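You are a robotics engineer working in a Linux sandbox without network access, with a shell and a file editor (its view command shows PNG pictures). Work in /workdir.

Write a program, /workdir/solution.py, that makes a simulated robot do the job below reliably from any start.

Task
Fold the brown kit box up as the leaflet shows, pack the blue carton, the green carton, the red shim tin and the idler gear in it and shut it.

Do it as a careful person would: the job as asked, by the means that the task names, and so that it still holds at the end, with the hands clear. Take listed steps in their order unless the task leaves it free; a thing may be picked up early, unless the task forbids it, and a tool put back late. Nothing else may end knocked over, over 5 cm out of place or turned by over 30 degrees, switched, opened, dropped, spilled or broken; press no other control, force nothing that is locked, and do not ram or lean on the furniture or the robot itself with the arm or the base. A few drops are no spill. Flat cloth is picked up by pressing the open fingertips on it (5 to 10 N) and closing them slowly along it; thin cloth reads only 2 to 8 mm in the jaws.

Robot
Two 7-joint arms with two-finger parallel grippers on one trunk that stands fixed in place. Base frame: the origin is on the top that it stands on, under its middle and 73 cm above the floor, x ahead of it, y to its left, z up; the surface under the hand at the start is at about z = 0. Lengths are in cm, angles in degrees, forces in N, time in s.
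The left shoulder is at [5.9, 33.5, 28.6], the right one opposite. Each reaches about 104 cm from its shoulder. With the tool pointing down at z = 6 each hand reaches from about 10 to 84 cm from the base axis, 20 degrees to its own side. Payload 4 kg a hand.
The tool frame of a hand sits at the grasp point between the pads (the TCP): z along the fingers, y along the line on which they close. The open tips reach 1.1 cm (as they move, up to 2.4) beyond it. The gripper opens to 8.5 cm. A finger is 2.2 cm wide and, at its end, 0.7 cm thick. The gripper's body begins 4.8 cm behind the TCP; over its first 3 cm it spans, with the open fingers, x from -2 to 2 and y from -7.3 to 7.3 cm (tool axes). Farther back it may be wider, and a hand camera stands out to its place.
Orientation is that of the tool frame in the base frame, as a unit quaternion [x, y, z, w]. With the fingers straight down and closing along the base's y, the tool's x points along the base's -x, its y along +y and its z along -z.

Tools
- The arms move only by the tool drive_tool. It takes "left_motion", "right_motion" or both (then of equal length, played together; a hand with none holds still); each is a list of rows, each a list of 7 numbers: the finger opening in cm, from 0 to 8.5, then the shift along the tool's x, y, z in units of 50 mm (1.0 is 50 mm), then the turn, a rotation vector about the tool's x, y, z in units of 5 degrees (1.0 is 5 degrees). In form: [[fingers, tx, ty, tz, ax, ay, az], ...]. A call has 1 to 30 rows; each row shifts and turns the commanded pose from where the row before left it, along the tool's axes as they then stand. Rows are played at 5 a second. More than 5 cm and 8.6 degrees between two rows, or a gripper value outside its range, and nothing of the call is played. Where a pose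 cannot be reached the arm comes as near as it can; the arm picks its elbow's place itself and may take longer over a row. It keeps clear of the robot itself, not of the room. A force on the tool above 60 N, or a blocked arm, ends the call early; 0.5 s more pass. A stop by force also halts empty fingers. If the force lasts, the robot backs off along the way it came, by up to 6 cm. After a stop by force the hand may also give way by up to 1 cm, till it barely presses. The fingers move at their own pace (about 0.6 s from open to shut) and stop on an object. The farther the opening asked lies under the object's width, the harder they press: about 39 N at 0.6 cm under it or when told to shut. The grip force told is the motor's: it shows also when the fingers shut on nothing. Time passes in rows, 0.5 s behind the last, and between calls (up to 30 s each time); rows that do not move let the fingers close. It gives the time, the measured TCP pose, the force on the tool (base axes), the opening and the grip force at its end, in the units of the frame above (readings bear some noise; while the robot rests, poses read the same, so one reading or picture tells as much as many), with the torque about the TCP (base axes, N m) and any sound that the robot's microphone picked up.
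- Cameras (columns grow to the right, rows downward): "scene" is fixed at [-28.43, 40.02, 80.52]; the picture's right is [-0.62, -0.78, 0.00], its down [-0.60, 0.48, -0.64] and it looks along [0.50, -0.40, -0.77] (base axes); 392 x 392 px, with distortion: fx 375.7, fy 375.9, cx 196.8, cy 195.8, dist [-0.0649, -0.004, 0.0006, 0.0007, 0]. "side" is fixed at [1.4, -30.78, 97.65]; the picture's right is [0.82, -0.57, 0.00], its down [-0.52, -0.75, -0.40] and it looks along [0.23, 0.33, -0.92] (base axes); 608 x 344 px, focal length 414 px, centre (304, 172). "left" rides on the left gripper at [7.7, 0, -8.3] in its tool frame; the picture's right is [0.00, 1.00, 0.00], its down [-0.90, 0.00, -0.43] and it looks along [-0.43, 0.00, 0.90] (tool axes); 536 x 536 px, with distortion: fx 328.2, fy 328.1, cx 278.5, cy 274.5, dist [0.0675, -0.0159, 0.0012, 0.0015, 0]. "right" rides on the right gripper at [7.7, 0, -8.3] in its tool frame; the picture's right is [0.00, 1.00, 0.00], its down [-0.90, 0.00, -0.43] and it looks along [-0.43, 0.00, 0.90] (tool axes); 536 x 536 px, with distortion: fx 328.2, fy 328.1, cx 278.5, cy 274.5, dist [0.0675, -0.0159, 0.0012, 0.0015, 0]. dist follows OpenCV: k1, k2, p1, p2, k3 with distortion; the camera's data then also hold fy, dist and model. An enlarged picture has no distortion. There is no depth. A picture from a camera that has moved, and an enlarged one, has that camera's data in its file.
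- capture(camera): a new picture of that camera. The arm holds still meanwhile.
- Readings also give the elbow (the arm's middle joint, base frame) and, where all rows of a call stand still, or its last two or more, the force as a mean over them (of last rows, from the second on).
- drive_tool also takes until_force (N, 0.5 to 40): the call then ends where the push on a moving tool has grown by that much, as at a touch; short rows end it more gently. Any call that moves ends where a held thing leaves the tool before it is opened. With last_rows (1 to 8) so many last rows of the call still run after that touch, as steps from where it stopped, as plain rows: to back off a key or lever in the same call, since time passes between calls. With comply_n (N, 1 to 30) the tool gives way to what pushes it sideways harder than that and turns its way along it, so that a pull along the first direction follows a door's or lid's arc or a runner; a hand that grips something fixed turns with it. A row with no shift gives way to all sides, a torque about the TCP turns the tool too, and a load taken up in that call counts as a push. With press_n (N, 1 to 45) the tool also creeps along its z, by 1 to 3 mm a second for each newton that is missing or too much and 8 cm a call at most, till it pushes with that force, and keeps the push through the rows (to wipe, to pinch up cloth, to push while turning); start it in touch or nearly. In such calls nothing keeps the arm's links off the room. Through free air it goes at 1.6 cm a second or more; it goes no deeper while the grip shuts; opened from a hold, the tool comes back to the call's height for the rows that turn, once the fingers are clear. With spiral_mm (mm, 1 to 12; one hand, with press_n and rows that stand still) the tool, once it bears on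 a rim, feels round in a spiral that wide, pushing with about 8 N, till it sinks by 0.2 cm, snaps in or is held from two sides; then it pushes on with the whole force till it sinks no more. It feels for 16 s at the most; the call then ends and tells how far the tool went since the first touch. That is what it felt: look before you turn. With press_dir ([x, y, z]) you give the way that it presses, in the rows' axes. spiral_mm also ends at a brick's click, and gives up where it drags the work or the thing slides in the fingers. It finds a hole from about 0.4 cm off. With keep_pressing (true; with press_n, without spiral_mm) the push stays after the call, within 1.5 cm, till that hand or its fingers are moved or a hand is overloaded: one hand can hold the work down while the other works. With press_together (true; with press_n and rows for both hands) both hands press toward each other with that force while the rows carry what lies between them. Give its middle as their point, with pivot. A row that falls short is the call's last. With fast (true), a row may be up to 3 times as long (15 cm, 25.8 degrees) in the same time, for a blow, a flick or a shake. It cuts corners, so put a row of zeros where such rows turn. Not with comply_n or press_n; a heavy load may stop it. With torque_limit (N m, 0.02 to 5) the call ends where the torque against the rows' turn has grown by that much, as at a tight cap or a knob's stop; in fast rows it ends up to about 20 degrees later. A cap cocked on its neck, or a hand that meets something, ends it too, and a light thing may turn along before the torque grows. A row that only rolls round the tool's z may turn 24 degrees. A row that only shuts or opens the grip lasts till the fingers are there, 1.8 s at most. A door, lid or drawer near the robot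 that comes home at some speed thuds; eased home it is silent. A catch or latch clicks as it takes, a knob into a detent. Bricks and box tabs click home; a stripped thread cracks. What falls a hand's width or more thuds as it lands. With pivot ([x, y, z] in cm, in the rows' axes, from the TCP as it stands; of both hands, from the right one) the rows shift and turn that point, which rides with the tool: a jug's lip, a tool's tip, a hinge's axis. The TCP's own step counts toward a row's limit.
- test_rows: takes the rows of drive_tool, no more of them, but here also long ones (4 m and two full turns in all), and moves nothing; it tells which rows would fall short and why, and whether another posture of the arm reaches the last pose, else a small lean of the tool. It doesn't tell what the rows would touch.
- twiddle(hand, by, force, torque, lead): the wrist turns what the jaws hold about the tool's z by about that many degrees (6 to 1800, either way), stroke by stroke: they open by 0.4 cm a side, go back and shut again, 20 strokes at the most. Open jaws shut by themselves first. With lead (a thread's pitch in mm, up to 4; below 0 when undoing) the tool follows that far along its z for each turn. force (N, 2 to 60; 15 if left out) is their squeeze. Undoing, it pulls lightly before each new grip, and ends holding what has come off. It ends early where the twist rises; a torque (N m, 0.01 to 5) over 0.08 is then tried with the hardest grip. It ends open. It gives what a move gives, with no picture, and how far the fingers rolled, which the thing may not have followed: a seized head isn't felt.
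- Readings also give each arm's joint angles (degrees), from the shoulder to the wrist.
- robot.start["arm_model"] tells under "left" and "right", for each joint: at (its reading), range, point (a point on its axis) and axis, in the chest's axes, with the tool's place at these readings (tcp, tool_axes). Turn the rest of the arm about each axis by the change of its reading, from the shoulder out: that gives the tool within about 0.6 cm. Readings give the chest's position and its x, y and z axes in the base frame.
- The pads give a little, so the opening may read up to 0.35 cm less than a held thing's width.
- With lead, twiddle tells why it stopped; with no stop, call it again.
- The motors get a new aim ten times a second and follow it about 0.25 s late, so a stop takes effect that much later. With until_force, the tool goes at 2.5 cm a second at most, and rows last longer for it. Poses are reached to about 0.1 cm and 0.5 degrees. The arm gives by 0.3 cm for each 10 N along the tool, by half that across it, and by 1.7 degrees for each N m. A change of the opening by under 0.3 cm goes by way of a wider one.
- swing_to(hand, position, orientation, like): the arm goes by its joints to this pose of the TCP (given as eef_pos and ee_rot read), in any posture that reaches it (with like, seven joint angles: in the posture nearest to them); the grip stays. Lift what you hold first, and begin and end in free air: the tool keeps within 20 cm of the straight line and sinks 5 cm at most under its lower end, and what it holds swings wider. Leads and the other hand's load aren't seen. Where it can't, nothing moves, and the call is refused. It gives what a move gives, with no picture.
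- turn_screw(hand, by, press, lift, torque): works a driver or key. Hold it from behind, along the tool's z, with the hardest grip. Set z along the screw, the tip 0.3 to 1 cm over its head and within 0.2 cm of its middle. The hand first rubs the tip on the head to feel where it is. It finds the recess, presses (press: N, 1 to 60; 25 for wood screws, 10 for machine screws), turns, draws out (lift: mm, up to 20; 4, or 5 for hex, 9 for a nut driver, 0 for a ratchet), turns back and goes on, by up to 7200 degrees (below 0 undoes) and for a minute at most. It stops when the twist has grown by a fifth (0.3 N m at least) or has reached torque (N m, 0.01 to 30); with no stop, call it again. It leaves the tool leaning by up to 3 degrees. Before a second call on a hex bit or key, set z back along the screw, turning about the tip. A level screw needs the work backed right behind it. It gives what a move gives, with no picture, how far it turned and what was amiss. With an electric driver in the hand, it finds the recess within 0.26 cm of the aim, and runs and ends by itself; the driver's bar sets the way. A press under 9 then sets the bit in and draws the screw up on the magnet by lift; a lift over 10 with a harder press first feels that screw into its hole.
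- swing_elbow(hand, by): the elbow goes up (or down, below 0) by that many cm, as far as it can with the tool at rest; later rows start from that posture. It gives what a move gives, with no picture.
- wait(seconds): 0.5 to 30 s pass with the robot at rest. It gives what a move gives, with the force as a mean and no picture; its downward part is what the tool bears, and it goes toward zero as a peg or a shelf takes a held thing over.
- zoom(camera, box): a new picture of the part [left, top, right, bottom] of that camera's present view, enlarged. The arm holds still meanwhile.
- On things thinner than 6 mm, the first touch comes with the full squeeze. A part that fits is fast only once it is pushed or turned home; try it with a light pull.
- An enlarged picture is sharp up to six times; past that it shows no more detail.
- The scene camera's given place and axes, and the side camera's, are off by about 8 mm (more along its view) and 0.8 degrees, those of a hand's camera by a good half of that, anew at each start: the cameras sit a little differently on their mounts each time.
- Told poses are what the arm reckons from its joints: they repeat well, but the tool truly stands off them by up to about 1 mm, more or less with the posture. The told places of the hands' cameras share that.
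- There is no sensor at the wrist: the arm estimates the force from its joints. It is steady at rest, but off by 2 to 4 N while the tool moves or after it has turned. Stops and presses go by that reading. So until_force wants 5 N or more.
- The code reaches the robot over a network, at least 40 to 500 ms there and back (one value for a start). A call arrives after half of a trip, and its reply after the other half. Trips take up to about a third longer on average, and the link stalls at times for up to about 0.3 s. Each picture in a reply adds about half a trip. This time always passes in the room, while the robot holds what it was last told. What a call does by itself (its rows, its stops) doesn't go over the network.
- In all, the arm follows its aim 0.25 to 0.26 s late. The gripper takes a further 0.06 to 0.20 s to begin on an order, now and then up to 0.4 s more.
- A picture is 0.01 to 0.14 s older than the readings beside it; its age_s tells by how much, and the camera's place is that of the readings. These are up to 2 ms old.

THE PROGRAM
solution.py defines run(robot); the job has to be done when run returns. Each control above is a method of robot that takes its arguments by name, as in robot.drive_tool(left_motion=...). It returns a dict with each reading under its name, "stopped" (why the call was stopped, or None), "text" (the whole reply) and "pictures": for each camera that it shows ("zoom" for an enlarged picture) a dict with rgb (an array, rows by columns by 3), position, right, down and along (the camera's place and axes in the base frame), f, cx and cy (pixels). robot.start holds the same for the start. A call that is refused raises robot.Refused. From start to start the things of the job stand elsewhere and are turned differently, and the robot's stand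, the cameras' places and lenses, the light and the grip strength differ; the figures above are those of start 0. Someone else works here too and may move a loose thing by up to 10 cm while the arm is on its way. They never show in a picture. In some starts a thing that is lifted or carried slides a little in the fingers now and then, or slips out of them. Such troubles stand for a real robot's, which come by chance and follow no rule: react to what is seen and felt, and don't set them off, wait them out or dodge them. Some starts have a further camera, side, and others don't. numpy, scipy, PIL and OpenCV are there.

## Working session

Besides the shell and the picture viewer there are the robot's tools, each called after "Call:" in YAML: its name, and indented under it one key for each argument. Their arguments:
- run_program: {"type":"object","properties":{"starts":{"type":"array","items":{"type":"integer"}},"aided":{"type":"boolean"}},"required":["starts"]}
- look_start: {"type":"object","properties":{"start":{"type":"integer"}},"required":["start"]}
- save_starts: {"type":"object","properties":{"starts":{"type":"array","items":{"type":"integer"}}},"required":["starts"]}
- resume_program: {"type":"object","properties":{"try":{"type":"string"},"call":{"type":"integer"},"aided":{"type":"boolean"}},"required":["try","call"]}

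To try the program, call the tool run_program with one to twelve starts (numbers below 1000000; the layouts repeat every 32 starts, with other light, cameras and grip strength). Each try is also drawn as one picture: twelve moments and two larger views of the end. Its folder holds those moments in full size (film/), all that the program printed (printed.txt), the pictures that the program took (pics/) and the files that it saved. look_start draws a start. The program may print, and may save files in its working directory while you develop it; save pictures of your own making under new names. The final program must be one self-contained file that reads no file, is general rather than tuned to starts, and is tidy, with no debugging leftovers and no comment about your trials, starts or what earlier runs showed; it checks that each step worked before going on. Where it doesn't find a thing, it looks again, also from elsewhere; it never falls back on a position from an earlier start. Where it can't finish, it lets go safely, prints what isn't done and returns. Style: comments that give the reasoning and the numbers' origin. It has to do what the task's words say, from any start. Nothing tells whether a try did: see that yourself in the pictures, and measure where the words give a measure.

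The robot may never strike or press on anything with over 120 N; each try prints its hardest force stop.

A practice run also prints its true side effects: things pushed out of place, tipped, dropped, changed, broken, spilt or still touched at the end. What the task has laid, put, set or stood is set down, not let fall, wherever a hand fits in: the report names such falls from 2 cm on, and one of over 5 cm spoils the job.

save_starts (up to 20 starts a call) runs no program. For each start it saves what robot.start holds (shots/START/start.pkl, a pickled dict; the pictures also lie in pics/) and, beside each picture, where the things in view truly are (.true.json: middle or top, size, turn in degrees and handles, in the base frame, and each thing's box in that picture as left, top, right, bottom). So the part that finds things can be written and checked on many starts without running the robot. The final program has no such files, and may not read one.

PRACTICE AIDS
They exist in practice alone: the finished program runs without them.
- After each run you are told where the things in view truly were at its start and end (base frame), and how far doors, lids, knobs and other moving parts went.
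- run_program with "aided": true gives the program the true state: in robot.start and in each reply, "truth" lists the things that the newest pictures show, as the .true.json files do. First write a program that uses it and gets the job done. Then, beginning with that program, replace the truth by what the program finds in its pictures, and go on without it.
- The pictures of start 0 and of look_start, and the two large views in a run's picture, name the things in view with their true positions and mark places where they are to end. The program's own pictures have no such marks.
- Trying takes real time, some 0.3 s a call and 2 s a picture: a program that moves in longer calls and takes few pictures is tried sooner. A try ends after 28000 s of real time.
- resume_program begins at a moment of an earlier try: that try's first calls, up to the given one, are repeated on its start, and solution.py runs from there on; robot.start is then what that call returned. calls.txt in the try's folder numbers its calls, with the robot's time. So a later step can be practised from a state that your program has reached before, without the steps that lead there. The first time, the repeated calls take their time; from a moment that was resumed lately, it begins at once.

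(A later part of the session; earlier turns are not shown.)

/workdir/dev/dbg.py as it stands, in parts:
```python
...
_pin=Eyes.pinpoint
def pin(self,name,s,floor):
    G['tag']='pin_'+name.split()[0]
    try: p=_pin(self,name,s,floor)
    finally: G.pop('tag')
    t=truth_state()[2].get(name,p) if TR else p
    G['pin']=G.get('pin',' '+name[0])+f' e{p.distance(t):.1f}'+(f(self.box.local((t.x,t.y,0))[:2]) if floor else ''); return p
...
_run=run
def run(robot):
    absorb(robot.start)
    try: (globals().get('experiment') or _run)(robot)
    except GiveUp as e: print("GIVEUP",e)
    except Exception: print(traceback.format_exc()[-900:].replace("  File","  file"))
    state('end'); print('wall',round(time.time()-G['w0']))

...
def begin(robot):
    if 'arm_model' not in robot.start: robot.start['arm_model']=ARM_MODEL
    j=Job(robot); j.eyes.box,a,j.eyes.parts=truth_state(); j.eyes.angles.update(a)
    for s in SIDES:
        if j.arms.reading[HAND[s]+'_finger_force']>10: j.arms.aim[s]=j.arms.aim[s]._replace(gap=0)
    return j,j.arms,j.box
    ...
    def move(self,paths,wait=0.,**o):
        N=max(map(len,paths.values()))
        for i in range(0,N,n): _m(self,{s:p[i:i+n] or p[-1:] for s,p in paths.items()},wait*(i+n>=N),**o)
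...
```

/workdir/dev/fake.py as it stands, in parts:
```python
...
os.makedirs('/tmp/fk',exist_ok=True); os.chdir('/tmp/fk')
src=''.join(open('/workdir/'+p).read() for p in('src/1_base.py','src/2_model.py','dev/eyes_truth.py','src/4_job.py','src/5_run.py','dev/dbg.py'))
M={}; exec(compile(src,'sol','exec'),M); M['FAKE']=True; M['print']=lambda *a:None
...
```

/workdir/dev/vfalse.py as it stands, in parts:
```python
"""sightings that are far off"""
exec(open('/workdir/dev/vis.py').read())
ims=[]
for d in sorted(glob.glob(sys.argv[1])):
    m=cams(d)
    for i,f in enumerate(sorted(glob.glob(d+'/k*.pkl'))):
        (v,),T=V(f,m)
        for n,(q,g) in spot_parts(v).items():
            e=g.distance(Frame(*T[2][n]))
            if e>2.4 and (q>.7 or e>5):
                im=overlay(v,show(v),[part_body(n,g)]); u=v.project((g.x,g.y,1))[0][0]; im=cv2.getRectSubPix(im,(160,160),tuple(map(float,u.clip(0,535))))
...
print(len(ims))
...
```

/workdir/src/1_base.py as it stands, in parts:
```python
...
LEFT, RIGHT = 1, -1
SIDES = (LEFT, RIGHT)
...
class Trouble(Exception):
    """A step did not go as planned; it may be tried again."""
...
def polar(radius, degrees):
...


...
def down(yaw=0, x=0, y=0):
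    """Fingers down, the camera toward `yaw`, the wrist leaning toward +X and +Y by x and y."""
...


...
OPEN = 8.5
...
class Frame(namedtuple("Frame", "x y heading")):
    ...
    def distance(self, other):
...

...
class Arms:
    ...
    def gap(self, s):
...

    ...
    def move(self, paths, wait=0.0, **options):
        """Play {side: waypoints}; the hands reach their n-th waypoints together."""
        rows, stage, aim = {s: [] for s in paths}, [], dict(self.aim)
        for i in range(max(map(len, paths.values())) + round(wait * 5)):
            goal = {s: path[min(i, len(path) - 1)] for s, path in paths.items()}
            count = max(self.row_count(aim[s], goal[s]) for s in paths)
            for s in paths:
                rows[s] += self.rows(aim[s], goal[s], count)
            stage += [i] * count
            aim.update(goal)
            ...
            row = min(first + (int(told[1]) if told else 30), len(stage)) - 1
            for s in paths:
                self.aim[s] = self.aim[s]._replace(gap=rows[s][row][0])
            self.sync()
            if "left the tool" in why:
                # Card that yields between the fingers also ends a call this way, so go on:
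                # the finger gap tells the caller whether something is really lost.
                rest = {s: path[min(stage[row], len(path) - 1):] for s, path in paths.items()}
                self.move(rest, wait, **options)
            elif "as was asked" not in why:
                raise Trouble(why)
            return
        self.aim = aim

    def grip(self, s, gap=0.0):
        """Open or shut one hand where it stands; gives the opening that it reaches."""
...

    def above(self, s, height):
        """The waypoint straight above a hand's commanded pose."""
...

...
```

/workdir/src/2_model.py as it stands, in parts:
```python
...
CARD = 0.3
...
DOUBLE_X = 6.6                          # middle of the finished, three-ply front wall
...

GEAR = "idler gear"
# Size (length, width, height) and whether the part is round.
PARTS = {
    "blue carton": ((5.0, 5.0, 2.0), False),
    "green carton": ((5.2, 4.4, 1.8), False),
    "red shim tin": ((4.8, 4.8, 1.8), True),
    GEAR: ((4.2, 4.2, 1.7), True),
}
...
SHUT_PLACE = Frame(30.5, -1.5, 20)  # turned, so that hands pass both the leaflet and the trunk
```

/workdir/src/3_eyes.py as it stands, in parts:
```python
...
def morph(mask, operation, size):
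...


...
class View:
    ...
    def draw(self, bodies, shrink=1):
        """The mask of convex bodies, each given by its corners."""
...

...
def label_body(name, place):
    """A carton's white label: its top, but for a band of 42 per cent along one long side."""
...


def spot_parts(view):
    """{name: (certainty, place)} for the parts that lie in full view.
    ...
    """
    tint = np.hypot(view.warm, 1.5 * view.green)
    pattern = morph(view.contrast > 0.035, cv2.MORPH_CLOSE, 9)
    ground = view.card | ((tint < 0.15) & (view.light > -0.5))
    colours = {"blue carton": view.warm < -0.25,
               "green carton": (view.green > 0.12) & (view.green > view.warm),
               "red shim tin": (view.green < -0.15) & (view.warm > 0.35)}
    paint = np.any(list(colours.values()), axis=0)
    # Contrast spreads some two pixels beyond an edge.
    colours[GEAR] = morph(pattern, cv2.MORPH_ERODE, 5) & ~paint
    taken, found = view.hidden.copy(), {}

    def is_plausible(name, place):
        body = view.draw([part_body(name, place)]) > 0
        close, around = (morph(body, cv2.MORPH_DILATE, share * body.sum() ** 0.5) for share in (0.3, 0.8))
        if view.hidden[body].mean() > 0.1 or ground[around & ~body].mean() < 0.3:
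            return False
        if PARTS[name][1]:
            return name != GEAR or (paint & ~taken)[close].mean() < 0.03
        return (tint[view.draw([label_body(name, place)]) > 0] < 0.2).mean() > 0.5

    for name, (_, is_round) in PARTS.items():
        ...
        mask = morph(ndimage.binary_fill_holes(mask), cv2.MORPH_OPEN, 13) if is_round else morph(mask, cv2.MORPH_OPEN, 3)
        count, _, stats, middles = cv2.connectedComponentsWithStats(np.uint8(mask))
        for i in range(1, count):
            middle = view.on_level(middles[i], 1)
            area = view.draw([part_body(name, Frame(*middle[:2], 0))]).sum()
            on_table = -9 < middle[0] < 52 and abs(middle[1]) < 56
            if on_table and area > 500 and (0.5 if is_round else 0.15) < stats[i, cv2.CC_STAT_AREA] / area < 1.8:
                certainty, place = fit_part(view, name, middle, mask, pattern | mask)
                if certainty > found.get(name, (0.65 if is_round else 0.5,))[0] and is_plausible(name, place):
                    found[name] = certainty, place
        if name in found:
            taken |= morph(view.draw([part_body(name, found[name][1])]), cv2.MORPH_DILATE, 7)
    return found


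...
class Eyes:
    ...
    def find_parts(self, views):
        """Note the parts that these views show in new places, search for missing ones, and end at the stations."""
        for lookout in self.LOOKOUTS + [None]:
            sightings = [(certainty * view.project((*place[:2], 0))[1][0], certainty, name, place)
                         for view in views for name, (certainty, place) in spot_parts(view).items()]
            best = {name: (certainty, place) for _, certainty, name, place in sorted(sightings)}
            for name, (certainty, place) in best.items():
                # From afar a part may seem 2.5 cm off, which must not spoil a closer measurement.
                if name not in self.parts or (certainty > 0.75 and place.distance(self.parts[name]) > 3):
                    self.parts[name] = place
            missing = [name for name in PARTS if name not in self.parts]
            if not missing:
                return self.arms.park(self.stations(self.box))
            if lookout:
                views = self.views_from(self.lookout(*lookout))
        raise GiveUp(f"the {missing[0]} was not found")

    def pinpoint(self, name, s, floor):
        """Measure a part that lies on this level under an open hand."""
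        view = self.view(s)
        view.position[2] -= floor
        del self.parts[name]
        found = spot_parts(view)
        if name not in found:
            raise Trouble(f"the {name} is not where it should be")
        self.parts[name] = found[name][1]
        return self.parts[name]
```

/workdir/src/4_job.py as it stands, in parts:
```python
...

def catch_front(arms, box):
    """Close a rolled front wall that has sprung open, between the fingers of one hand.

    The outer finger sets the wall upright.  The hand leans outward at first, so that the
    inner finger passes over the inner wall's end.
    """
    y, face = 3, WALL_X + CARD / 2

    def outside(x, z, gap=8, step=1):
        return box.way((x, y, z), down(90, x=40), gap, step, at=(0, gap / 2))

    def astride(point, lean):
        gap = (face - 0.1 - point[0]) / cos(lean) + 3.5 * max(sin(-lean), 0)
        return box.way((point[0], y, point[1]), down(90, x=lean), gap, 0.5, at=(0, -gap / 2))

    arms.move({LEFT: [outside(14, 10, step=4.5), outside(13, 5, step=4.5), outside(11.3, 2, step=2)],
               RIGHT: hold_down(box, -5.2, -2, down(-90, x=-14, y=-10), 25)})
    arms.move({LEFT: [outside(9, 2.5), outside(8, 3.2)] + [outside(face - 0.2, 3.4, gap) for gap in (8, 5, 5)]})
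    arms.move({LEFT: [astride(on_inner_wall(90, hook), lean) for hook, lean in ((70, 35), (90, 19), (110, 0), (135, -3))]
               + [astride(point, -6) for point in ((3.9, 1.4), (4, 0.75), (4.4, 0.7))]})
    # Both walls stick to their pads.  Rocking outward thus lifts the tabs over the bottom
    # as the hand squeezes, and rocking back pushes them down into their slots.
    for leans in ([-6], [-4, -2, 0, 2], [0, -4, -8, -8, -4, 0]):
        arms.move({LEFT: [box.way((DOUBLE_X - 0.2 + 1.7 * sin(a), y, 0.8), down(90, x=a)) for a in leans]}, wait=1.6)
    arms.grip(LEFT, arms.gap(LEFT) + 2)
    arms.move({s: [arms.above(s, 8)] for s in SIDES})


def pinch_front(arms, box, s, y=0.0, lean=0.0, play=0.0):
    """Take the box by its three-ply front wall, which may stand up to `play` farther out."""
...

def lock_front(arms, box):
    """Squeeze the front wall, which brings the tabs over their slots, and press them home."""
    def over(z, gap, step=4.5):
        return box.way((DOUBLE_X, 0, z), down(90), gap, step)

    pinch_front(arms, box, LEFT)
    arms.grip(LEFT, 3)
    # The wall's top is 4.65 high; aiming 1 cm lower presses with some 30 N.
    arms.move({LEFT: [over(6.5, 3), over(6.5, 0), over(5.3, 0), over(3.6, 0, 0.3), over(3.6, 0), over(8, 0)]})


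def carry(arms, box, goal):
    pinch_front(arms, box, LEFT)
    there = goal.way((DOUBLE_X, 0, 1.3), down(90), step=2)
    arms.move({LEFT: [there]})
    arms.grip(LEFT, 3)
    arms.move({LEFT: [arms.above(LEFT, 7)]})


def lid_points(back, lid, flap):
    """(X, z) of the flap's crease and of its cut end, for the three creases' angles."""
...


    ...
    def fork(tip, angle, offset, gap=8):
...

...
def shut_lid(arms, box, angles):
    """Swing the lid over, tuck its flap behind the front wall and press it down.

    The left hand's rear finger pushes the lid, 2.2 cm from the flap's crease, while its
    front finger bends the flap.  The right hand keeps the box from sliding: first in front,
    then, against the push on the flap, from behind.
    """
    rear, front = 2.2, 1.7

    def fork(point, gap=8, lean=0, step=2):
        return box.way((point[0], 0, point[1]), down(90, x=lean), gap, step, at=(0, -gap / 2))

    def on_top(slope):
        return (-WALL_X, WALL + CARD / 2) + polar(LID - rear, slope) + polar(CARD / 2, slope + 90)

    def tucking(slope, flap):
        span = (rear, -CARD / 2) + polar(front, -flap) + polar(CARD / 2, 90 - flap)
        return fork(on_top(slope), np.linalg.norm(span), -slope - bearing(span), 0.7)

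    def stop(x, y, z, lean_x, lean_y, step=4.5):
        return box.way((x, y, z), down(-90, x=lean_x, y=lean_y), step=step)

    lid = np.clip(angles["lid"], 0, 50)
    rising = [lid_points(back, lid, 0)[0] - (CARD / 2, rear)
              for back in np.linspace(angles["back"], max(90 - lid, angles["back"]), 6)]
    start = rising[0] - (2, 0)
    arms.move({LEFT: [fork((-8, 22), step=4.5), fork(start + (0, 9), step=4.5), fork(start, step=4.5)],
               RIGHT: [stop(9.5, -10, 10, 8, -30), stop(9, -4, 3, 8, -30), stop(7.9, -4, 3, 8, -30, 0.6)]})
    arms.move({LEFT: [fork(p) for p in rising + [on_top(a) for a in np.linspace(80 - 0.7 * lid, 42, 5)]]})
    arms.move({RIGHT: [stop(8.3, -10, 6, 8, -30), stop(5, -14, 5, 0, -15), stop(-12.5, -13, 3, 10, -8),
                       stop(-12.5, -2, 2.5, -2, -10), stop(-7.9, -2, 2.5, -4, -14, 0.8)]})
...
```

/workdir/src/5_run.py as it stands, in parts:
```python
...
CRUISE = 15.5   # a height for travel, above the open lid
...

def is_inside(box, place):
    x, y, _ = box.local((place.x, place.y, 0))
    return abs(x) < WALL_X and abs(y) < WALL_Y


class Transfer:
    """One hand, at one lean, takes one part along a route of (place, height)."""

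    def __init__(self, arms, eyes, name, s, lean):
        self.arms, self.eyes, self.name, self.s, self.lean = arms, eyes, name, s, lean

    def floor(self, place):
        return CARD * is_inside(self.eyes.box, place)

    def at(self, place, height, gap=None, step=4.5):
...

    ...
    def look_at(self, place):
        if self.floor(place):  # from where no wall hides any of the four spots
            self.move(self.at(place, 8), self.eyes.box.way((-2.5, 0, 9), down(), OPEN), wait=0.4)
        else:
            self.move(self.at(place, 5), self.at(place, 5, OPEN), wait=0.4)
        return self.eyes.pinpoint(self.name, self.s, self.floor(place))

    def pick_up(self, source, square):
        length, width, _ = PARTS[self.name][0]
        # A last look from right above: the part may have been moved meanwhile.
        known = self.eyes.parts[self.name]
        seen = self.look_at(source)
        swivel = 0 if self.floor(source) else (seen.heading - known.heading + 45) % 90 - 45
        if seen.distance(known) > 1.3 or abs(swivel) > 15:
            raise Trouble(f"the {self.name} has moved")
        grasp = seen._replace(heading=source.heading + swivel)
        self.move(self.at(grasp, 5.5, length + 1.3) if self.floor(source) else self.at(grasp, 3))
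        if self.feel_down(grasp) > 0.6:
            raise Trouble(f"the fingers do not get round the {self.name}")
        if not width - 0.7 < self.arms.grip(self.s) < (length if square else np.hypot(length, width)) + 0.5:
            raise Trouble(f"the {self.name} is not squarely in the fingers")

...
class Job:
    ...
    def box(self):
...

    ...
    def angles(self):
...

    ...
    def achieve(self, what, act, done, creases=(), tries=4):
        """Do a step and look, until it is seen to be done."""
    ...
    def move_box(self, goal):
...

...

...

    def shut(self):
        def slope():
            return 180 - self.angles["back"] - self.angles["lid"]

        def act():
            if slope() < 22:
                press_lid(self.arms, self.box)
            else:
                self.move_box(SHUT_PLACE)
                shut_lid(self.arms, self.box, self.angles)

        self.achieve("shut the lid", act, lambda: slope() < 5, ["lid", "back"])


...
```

View /workdir/v/b.png

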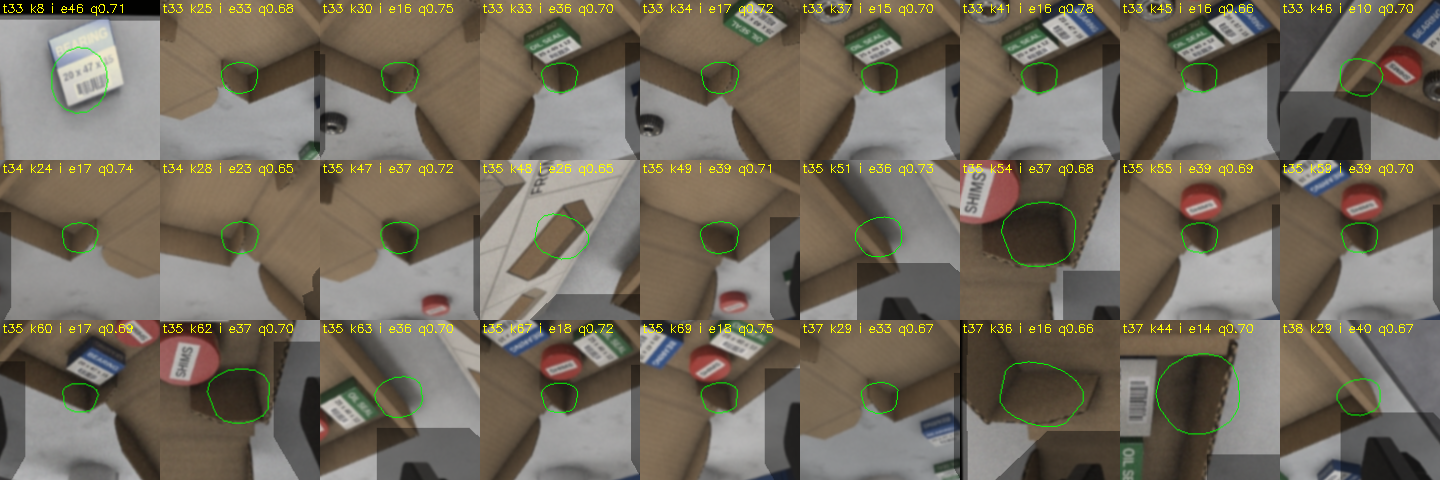

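View /workdir/v/a.png

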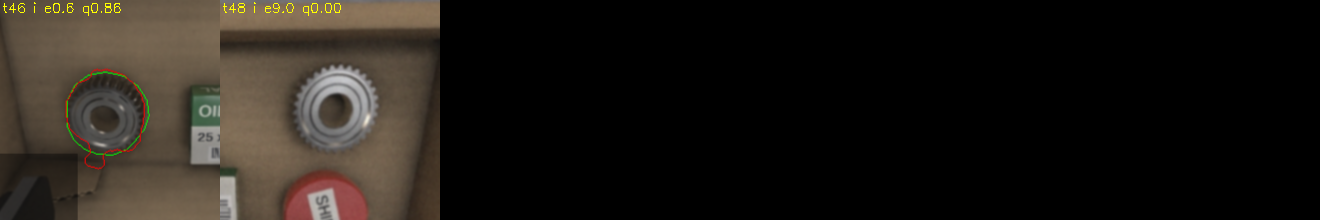

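```bash
cd /workdir && python3 - <<'E'
p='src/3_eyes.py'; s=open(p).read()
s=s.replace('''    # Contrast spreads some two pixels beyond an edge.
    colours[GEAR] = morph(pattern, cv2.MORPH_ERODE, 5) & ~paint
''','''    grey = morph(tint < 0.22, cv2.MORPH_OPEN, 5)
    # Contrast spreads some two pixels beyond an edge, and in the box the gear's flank mirrors the card.
    colours[GEAR] = morph(pattern, cv2.MORPH_ERODE, 5) & morph(grey, cv2.MORPH_DILATE, 21) & ~paint
''')
s=s.replace('''        if PARTS[name][1]:
            return name != GEAR or (paint & ~taken)[close].mean() < 0.03
        return (tint[view.draw([label_body(name, place)]) > 0] < 0.2).mean() > 0.5
''','''        if name == GEAR:
            return (paint & ~taken)[close].mean() < 0.03 and grey[body].mean() > 0.4 + 0.35 * grey[around & ~close].mean()
        return PARTS[name][1] or grey[view.draw([label_body(name, place)]) > 0].mean() > 0.4
''')
s=s.replace("(0.65 if is_round else 0.5,)","(0.72 if is_round else 0.45,)")
s=s.replace('''                # From afar a part may seem 2.5 cm off, which must not spoil a closer measurement.
                if name not in self.parts or (certainty > 0.75 and place.distance(self.parts[name]) > 3):
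                    self.parts[name] = place
''','''                # From afar a part seems up to 1.2 cm off, and more where the box's walls hide some of it.
                known = self.parts.get(name)
                if not known or (certainty > 0.8 and place.distance(known) > 2 and not is_inside(self.box, known)):
                    self.parts[name] = place
''')
a=s.index('    def pinpoint(self'); 
s=s[:a]+'''    def pinpoint(self, name, s, ways, floor):
        """Measure a part that lies on this level, from the first of a hand's waypoints that shows it."""
        del self.parts[name]
        for way in ways:
            self.arms.move({s: [way]}, wait=0.4)
            view = self.view(s)
            view.position[2] -= floor
            if found := spot_parts(view).get(name):
                self.parts[name] = found[1]
                return found[1]
        raise Trouble(f"the {name} is not where it should be")


'''
open(p,'w').write(s)

p='src/5_run.py'; s=open(p).read()
a=s.index('def is_inside('); b=s.index('class Transfer:'); inside=s[a:b]; s=s[:a]+s[b:]
a=s.index('        if self.floor(place):  # from where'); b=s.index('    def pick_up(')
s=s[:a]+'''        """Look down at the part; from a second height too, should glare wash out its paint."""
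        if self.floor(place):
            self.move(self.at(place, 8))
            ways = [self.eyes.box.way((-2.5, 0, z), down(), OPEN) for z in (9, CRUISE)]  # no wall hides a spot
        else:
            self.move(self.at(place, 5))
            ways = [self.at(place, height, OPEN) for height in (5, CRUISE)]
        return self.eyes.pinpoint(self.name, self.s, ways, self.floor(place))

'''+s[b:]
a=s.index('    def shut(self):'); b=s.index('def run(robot)')
s=s[:a]+'''    def shut(self):
        def act():
            if lid_slope(self.angles) > 70:  # else the lid is in the way of the carrying hand
                self.move_box(SHUT_PLACE)
            shut_lid(self.arms, self.box, self.angles)

        self.achieve("shut the lid", act, lambda: lid_slope(self.angles) < 5, ["lid", "back"], tries=5)


'''+s[b:]
open(p,'w').write(s)

p='src/2_model.py'; s=open(p).read()
s=s.replace('GEAR = "idler gear"\n',inside+'''def lid_slope(angles):
    """By how much the lid stands open."""
    return 180 - angles["back"] - angles["lid"]


GEAR = "idler gear"
''')
open(p,'w').write(s)

p='src/1_base.py'; s=open(p).read()
s=s.replace('''        """Play {side: waypoints}; the hands reach their n-th waypoints together."""''','''        """Play {side: waypoints}, the hands reaching their n-th together; gives False if a touch ended it."""''')
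s=s.replace('''                self.move(rest, wait, **options)
            elif "as was asked" not in why:
                raise Trouble(why)
            return
        self.aim = aim
''','''                return self.move(rest, wait, **options)
            if "as was asked" in why:
                return False
            raise Trouble(why)
        self.aim = aim
        return True
''')
open(p,'w').write(s)

p='src/4_job.py'; s=open(p).read()
a=s.index('    lid = np.clip(angles["lid"], 0, 50)')
s=s[:a]+'''    slope, lid = lid_slope(angles), np.clip(angles["lid"], 0, 50)
    if slope > 90:
        swing = [lid_points(back, lid, 0)[0] - (CARD / 2, rear) for back in np.linspace(angles["back"], 90 - lid, 6)]
    else:
        swing = [lid_points(angles["back"], angles["lid"], 0)[0] - polar(rear, slope)]
    start = swing[0] + polar(2, min(slope, 90) + 90)
    swing += [on_top(a) for a in np.linspace(80 - 0.7 * lid, 42, 5) if a < slope]
    arms.move({LEFT: [fork((max(start[0], -8), 22), step=4.5), fork(start + (0, 9), step=4.5), fork(start, step=4.5)],
               RIGHT: [stop(9.5, -10, 10, 8, -30)]})
    if slope > 42:
        arms.move({RIGHT: [stop(9, -4, 3, 8, -30), stop(7.9, -4, 3, 8, -30, 0.6)]})
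        arms.move({LEFT: [fork(p) for p in swing]})
    arms.move({RIGHT: [stop(8.3, -11, 6, 8, -30), stop(5, -14, 5, 0, -15), stop(-12.5, -13, 3, 10, -8),
                       stop(-12.5, -2, 2.5, -2, -10), stop(-7.9, -2, 2.5, -4, -14, 0.8)]})
    # The fingers follow their orders up to 0.6 s late, so each stage waits for them.
    slope = np.clip(slope, 13, 27)
    arms.move({LEFT: [fork(on_top(slope + 6)), fork(on_top(slope), 8, 20 - slope), tucking(slope, 45)]}, wait=0.4)
    arms.move({LEFT: [tucking(min(slope, 30 - flap / 15), flap) for flap in np.linspace(45, bent, 6)]}, wait=0.8)
    if not arms.move({LEFT: [tucking(a, bent) for a in np.linspace(min(slope, 22), 12, 4)]}, until_force=14):
        raise Trouble("the flap met the front wall")
    # The front finger rises before it opens, so that it passes over the front wall.
    arms.move({LEFT: [fork(on_top(11.5), arms.aim[LEFT].gap, 22)]})
    arms.move({LEFT: [fork(on_top(11), 3.2, 5), fork(on_top(11), 5)]}, wait=0.4)
    arms.move({LEFT: [fork(on_top(a), 5, step=0.5) for a in (7, 3, 0, -1)]}, wait=0.4, until_force=16)
    arms.move({s: [arms.above(s, 8)] for s in SIDES})


'''
s=s.replace("    rear, front = 2.2, 1.7\n","    rear, front, bent = 2.2, 1.7, 118\n")
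s=s.replace('''    arms.grip(LEFT, arms.gap(LEFT) + 2)
    arms.move({s: [arms.above(s, 8)] for s in SIDES})
''','''    arms.move({RIGHT: [arms.above(RIGHT, 9)]})
    press_front(arms, box)
''')
s=s.replace('''def catch_front(arms, box):''','''def press_front(arms, box):
    """The left hand keeps the front wall just closed, the right one presses its tabs home."""
    def over(y, z, step=4.5):
        return box.way((DOUBLE_X - 0.25, y, z), down(-90, y=-22), step=step)

    arms.grip(LEFT, arms.gap(LEFT) + 0.05)
    # The wall's top is 4.65 high; aiming the tip's corner 1.2 cm lower presses with some 35 N.
    arms.move({RIGHT: [over(-12, 9), over(-5.5, 7), over(-5.5, 6), over(-5.5, 3.85, 0.3)]}, wait=0.6)
    arms.move({RIGHT: [over(-5.5, 7), over(-12, 10)]})
    arms.grip(LEFT, arms.gap(LEFT) + 2)
    arms.move({LEFT: [arms.above(LEFT, 8)]})


def catch_front(arms, box):''')
a=s.index('def lock_front('); b=s.index('def carry(')
s=s[:a]+'''def lock_front(arms, box):
    """Squeeze a front wall that stands but has not clicked, which brings the tabs over their slots."""
    pinch_front(arms, box, LEFT, y=3)
    press_front(arms, box)


'''+s[b:]
open(p,'w').write(s)
p='dev/dbg.py'; s=open(p).read()
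s=s.replace("def pin(self,name,s,floor):","def pin(self,name,s,ways,floor):").replace("_pin(self,name,s,floor)","_pin(self,name,s,ways,floor)")
open(p,'w').write(s)
E
python3 dev/vfalse.py 'runs/06[13]*'; cp v/a.png v/b.png; python3 dev/vpin.py 'runs/06[13]*'
cat > dev/x.py <<'E'
def experiment(robot):
    j,a,b=begin(robot); catch_front(a,b)
E
./mk dev/x.py
```

```text
0
('blue carton', False) 16 miss 0 mean [0.19 0.89] max e 0.31 min q 0.73
('blue carton', True) 12 miss 0 mean [0.27 0.76] max e 1.02 min q 0.54
('green carton', False) 16 miss 0 mean [0.18 0.92] max e 0.31 min q 0.63
('green carton', True) 12 miss 1 mean [0.29 0.86] max e 1.38 min q 0.63
('idler gear', False) 14 miss 0 mean [0.34 0.93] max e 0.54 min q 0.9
('idler gear', True) 13 miss 0 mean [0.54 0.91] max e 1.03 min q 0.8
('red shim tin', False) 25 miss 0 mean [0.28 0.96] max e 0.41 min q 0.93
('red shim tin', True) 11 miss 0 mean [0.22 0.94] max e 0.39 min q 0.85
```

Call:
resume_program:
  try: "063_start45"
  call: 67
  aided: true

```text
start 45: the program ran to its end; ended at 189 s after 14 calls; force stops 0; side effects: none; picture: runs/069_start45/film.png
truly, at the start (base frame, cm): brown kit box middle [24.2, 5.0, 0.2], turned 109.0 degrees; blue carton middle [28.7, -22.1, 1.0], turned -47.0 degrees; brown kit box inside top [24.0, 5.0, 0.3], turned 109.0 degrees; green carton middle [11.2, -19.0, 0.9], turned 162.0 degrees; red shim tin middle [31.6, 29.0, 0.9], turned -112.0 degrees; idler gear middle [23.5, 24.6, 0.9], turned 50.0 degrees; brown kit box left front ear middle [36.6, -2.7, 0.2], turned to -0.0 degrees (shut 90.0, open 0.0); brown kit box left side middle [27.8, -5.7, 0.2], turned to 0.0 degrees (shut 90.0, open 0.0); brown kit box inner wall middle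 [37.5, 9.5, 0.2], turned to 0.0 degrees (shut 90.0, open 0.0); brown kit box right front ear middle [29.4, 18.7, 0.2], turned to -0.0 degrees (shut 90.0, open 0.0); brown kit box wall top middle [35.2, 8.7, 0.2], turned to -0.0 degrees (shut 90.0, open 0.0); brown kit box front wall middle [32.8, 7.9, 0.2], turned to -0.0 degrees (shut 90.0, open 0.0); brown kit box left back ear middle [19.2, -8.5, 0.2], turned to 0.0 degrees (shut 90.0, open 0.0); brown kit box right side middle [20.6, 15.8, 0.2], turned to 0.0 degrees (shut 90.0, open 0.0); brown kit box back wall middle [15.6, 2.1, 0.2], turned to -0.0 degrees (shut 90.0, open 0.0)
truly, at the end (base frame, cm): brown kit box middle [22.3, 0.4, 0.2], turned 90.0 degrees; blue carton middle [28.7, -22.1, 1.0], turned -47.0 degrees; brown kit box inside top [22.2, 0.4, 0.3], turned 90.0 degrees; green carton middle [11.2, -19.0, 0.9], turned 162.0 degrees; red shim tin middle [31.6, 29.0, 0.9], turned -112.0 degrees; idler gear middle [23.5, 24.6, 0.9], turned 50.0 degrees; brown kit box wall top middle [29.0, 0.4, 4.5], turned to 88.6 degrees (shut 90.0, open 0.0); brown kit box inner wall middle [28.6, 0.4, 2.4], turned to 90.5 degrees (shut 90.0, open 0.0); brown kit box front wall middle [29.3, 0.4, 2.3], turned to 89.3 degrees (shut 90.0, open 0.0); brown kit box right front ear middle [28.9, 6.9, 2.3], turned to 89.5 degrees (shut 90.0, open 0.0); brown kit box left front ear middle [28.9, -6.1, 2.3], turned to 89.5 degrees (shut 90.0, open 0.0); brown kit box left side middle [22.4, -8.8, 2.3], turned to 89.1 degrees (shut 90.0, open 0.0); brown kit box right side middle [22.3, 9.6, 2.3], turned to 89.1 degrees (shut 90.0, open 0.0); brown kit box left back ear middle [13.7, -10.1, 2.3], turned to -32.7 degrees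 (shut 90.0, open 0.0); brown kit box right back ear middle [13.7, 11.0, 2.3], turned to -34.3 degrees (shut 90.0, open 0.0); brown kit box back wall middle [13.3, 0.4, 0.2], turned to -0.1 degrees (shut 90.0, open 0.0)
truly, parts that move: brown kit box left front ear turns from 90 (shut) to 0 (open) degrees: -0 at the start, -0 to 90.5 on the way, 89.5 at the end; brown kit box left side turns from 90 (shut) to 0 (open) degrees: 0 at the start, 0 to 89.1 on the way, 89.1 at the end; brown kit box inner wall turns from 90 (shut) to 0 (open) degrees: 0 at the start, 0 to 121.9 on the way, 90.5 at the end; brown kit box right front ear turns from 90 (shut) to 0 (open) degrees: -0 at the start, -0 to 90.1 on the way, 89.5 at the end; brown kit box wall top turns from 90 (shut) to 0 (open) degrees: -0 at the start, -0 to 90.1 on the way, 88.6 at the end; brown kit box front wall turns from 90 (shut) to 0 (open) degrees: -0 at the start, -0 to 90.7 on the way, 89.3 at the end; brown kit box left back ear turns from 90 (shut) to 0 (open) degrees: 0 at the start, -32.7 to 0 on the way, -32.7 at the end; brown kit box right side turns from 90 (shut) to 0 (open) degrees: 0 at the start, 0 to 89.1 on the way, 89.1 at the end
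```

```bash
cd /workdir && ./lga; cat runs/069*/v.txt
```

```text
03:45:53
== 069_start45
   STOP 3 stopped in row 11 (left hand): the held thing left the tool
   STOP 10 stopped in row 15 (left hand): the held thing left the tool
   NOTE 10 heard: click, click
#14 t189 end [22.3,0.4,0] front=89 top=89 inner=90 s+=89 fe+=90 be+=-34 s-=89 fe-=90 be-=-33
wall 116
#1 catch_front l[7.5,3,3.7]F[-1,-1,2]g8.01 r[-5.3,-2,0.5]F[-3,-3,24] [0,0,0] front=37 top=17 inner=47 s+=87 fe+=88 be+=-34 s-=86 fe-=88 be-=-33
#2 catch_front l[4.9,3.1,4.8]F[2,1,1]g5.4 [-0.1,0.1,0] front=83 top=14 inner=60
#3 catch_front l[5.4,3.1,2.2]F[-1,-0,3]g3.44 [-0.1,0.1,1] front=89 top=33 inner=105 fe-=89
#4 catch_front l[5.9,3,0.9]F[-2,-1,3]g3.05 [0,0.2,0] inner=120
#5 catch_front l[6.5,2.9,1.1]F[4,2,7]g0.95 [-0.1,0.2,0] front=91 top=57 inner=122 back=3 fe+=90
#6 catch_front l[6.5,3.1,0.8]F[0,-0,1]g0.95 [0,0.3,0] back=1
#7 catch_front l[6.5,3,0.9]F[-1,-0,-1]g0.92 [-0.1,0.2,0] top=59 inner=120
#8 catch_front r[-5.3,-2.1,9.4]F[1,-0,-2] [-0.1,0.2,0] s-=88
#9 catch_front l[6.5,3,0.8]F[-0,1,2]g1.12 [-0.1,0.2,0] top=55
#10 catch_front r[6.3,-5.5,5.1]F[-0,-0,4] [-0.1,0.2,0] top=81 inner=99 s+=89
#11 catch_front r[6.3,-5.5,4.9]F[-4,-4,42] [-0.1,0.2,0] top=90 inner=90
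#12 catch_front r[6.4,-12,10]F[0,1,-1] [-0.1,0.2,0] 
#13 catch_front l[6.5,3,0.8]F[-0,0,2]g2.97 [-0.1,0.2,0] 
#14 catch_front l[6.5,3,8.8]F[0,1,1]g2.97 [-0.1,0.2,0] 
```

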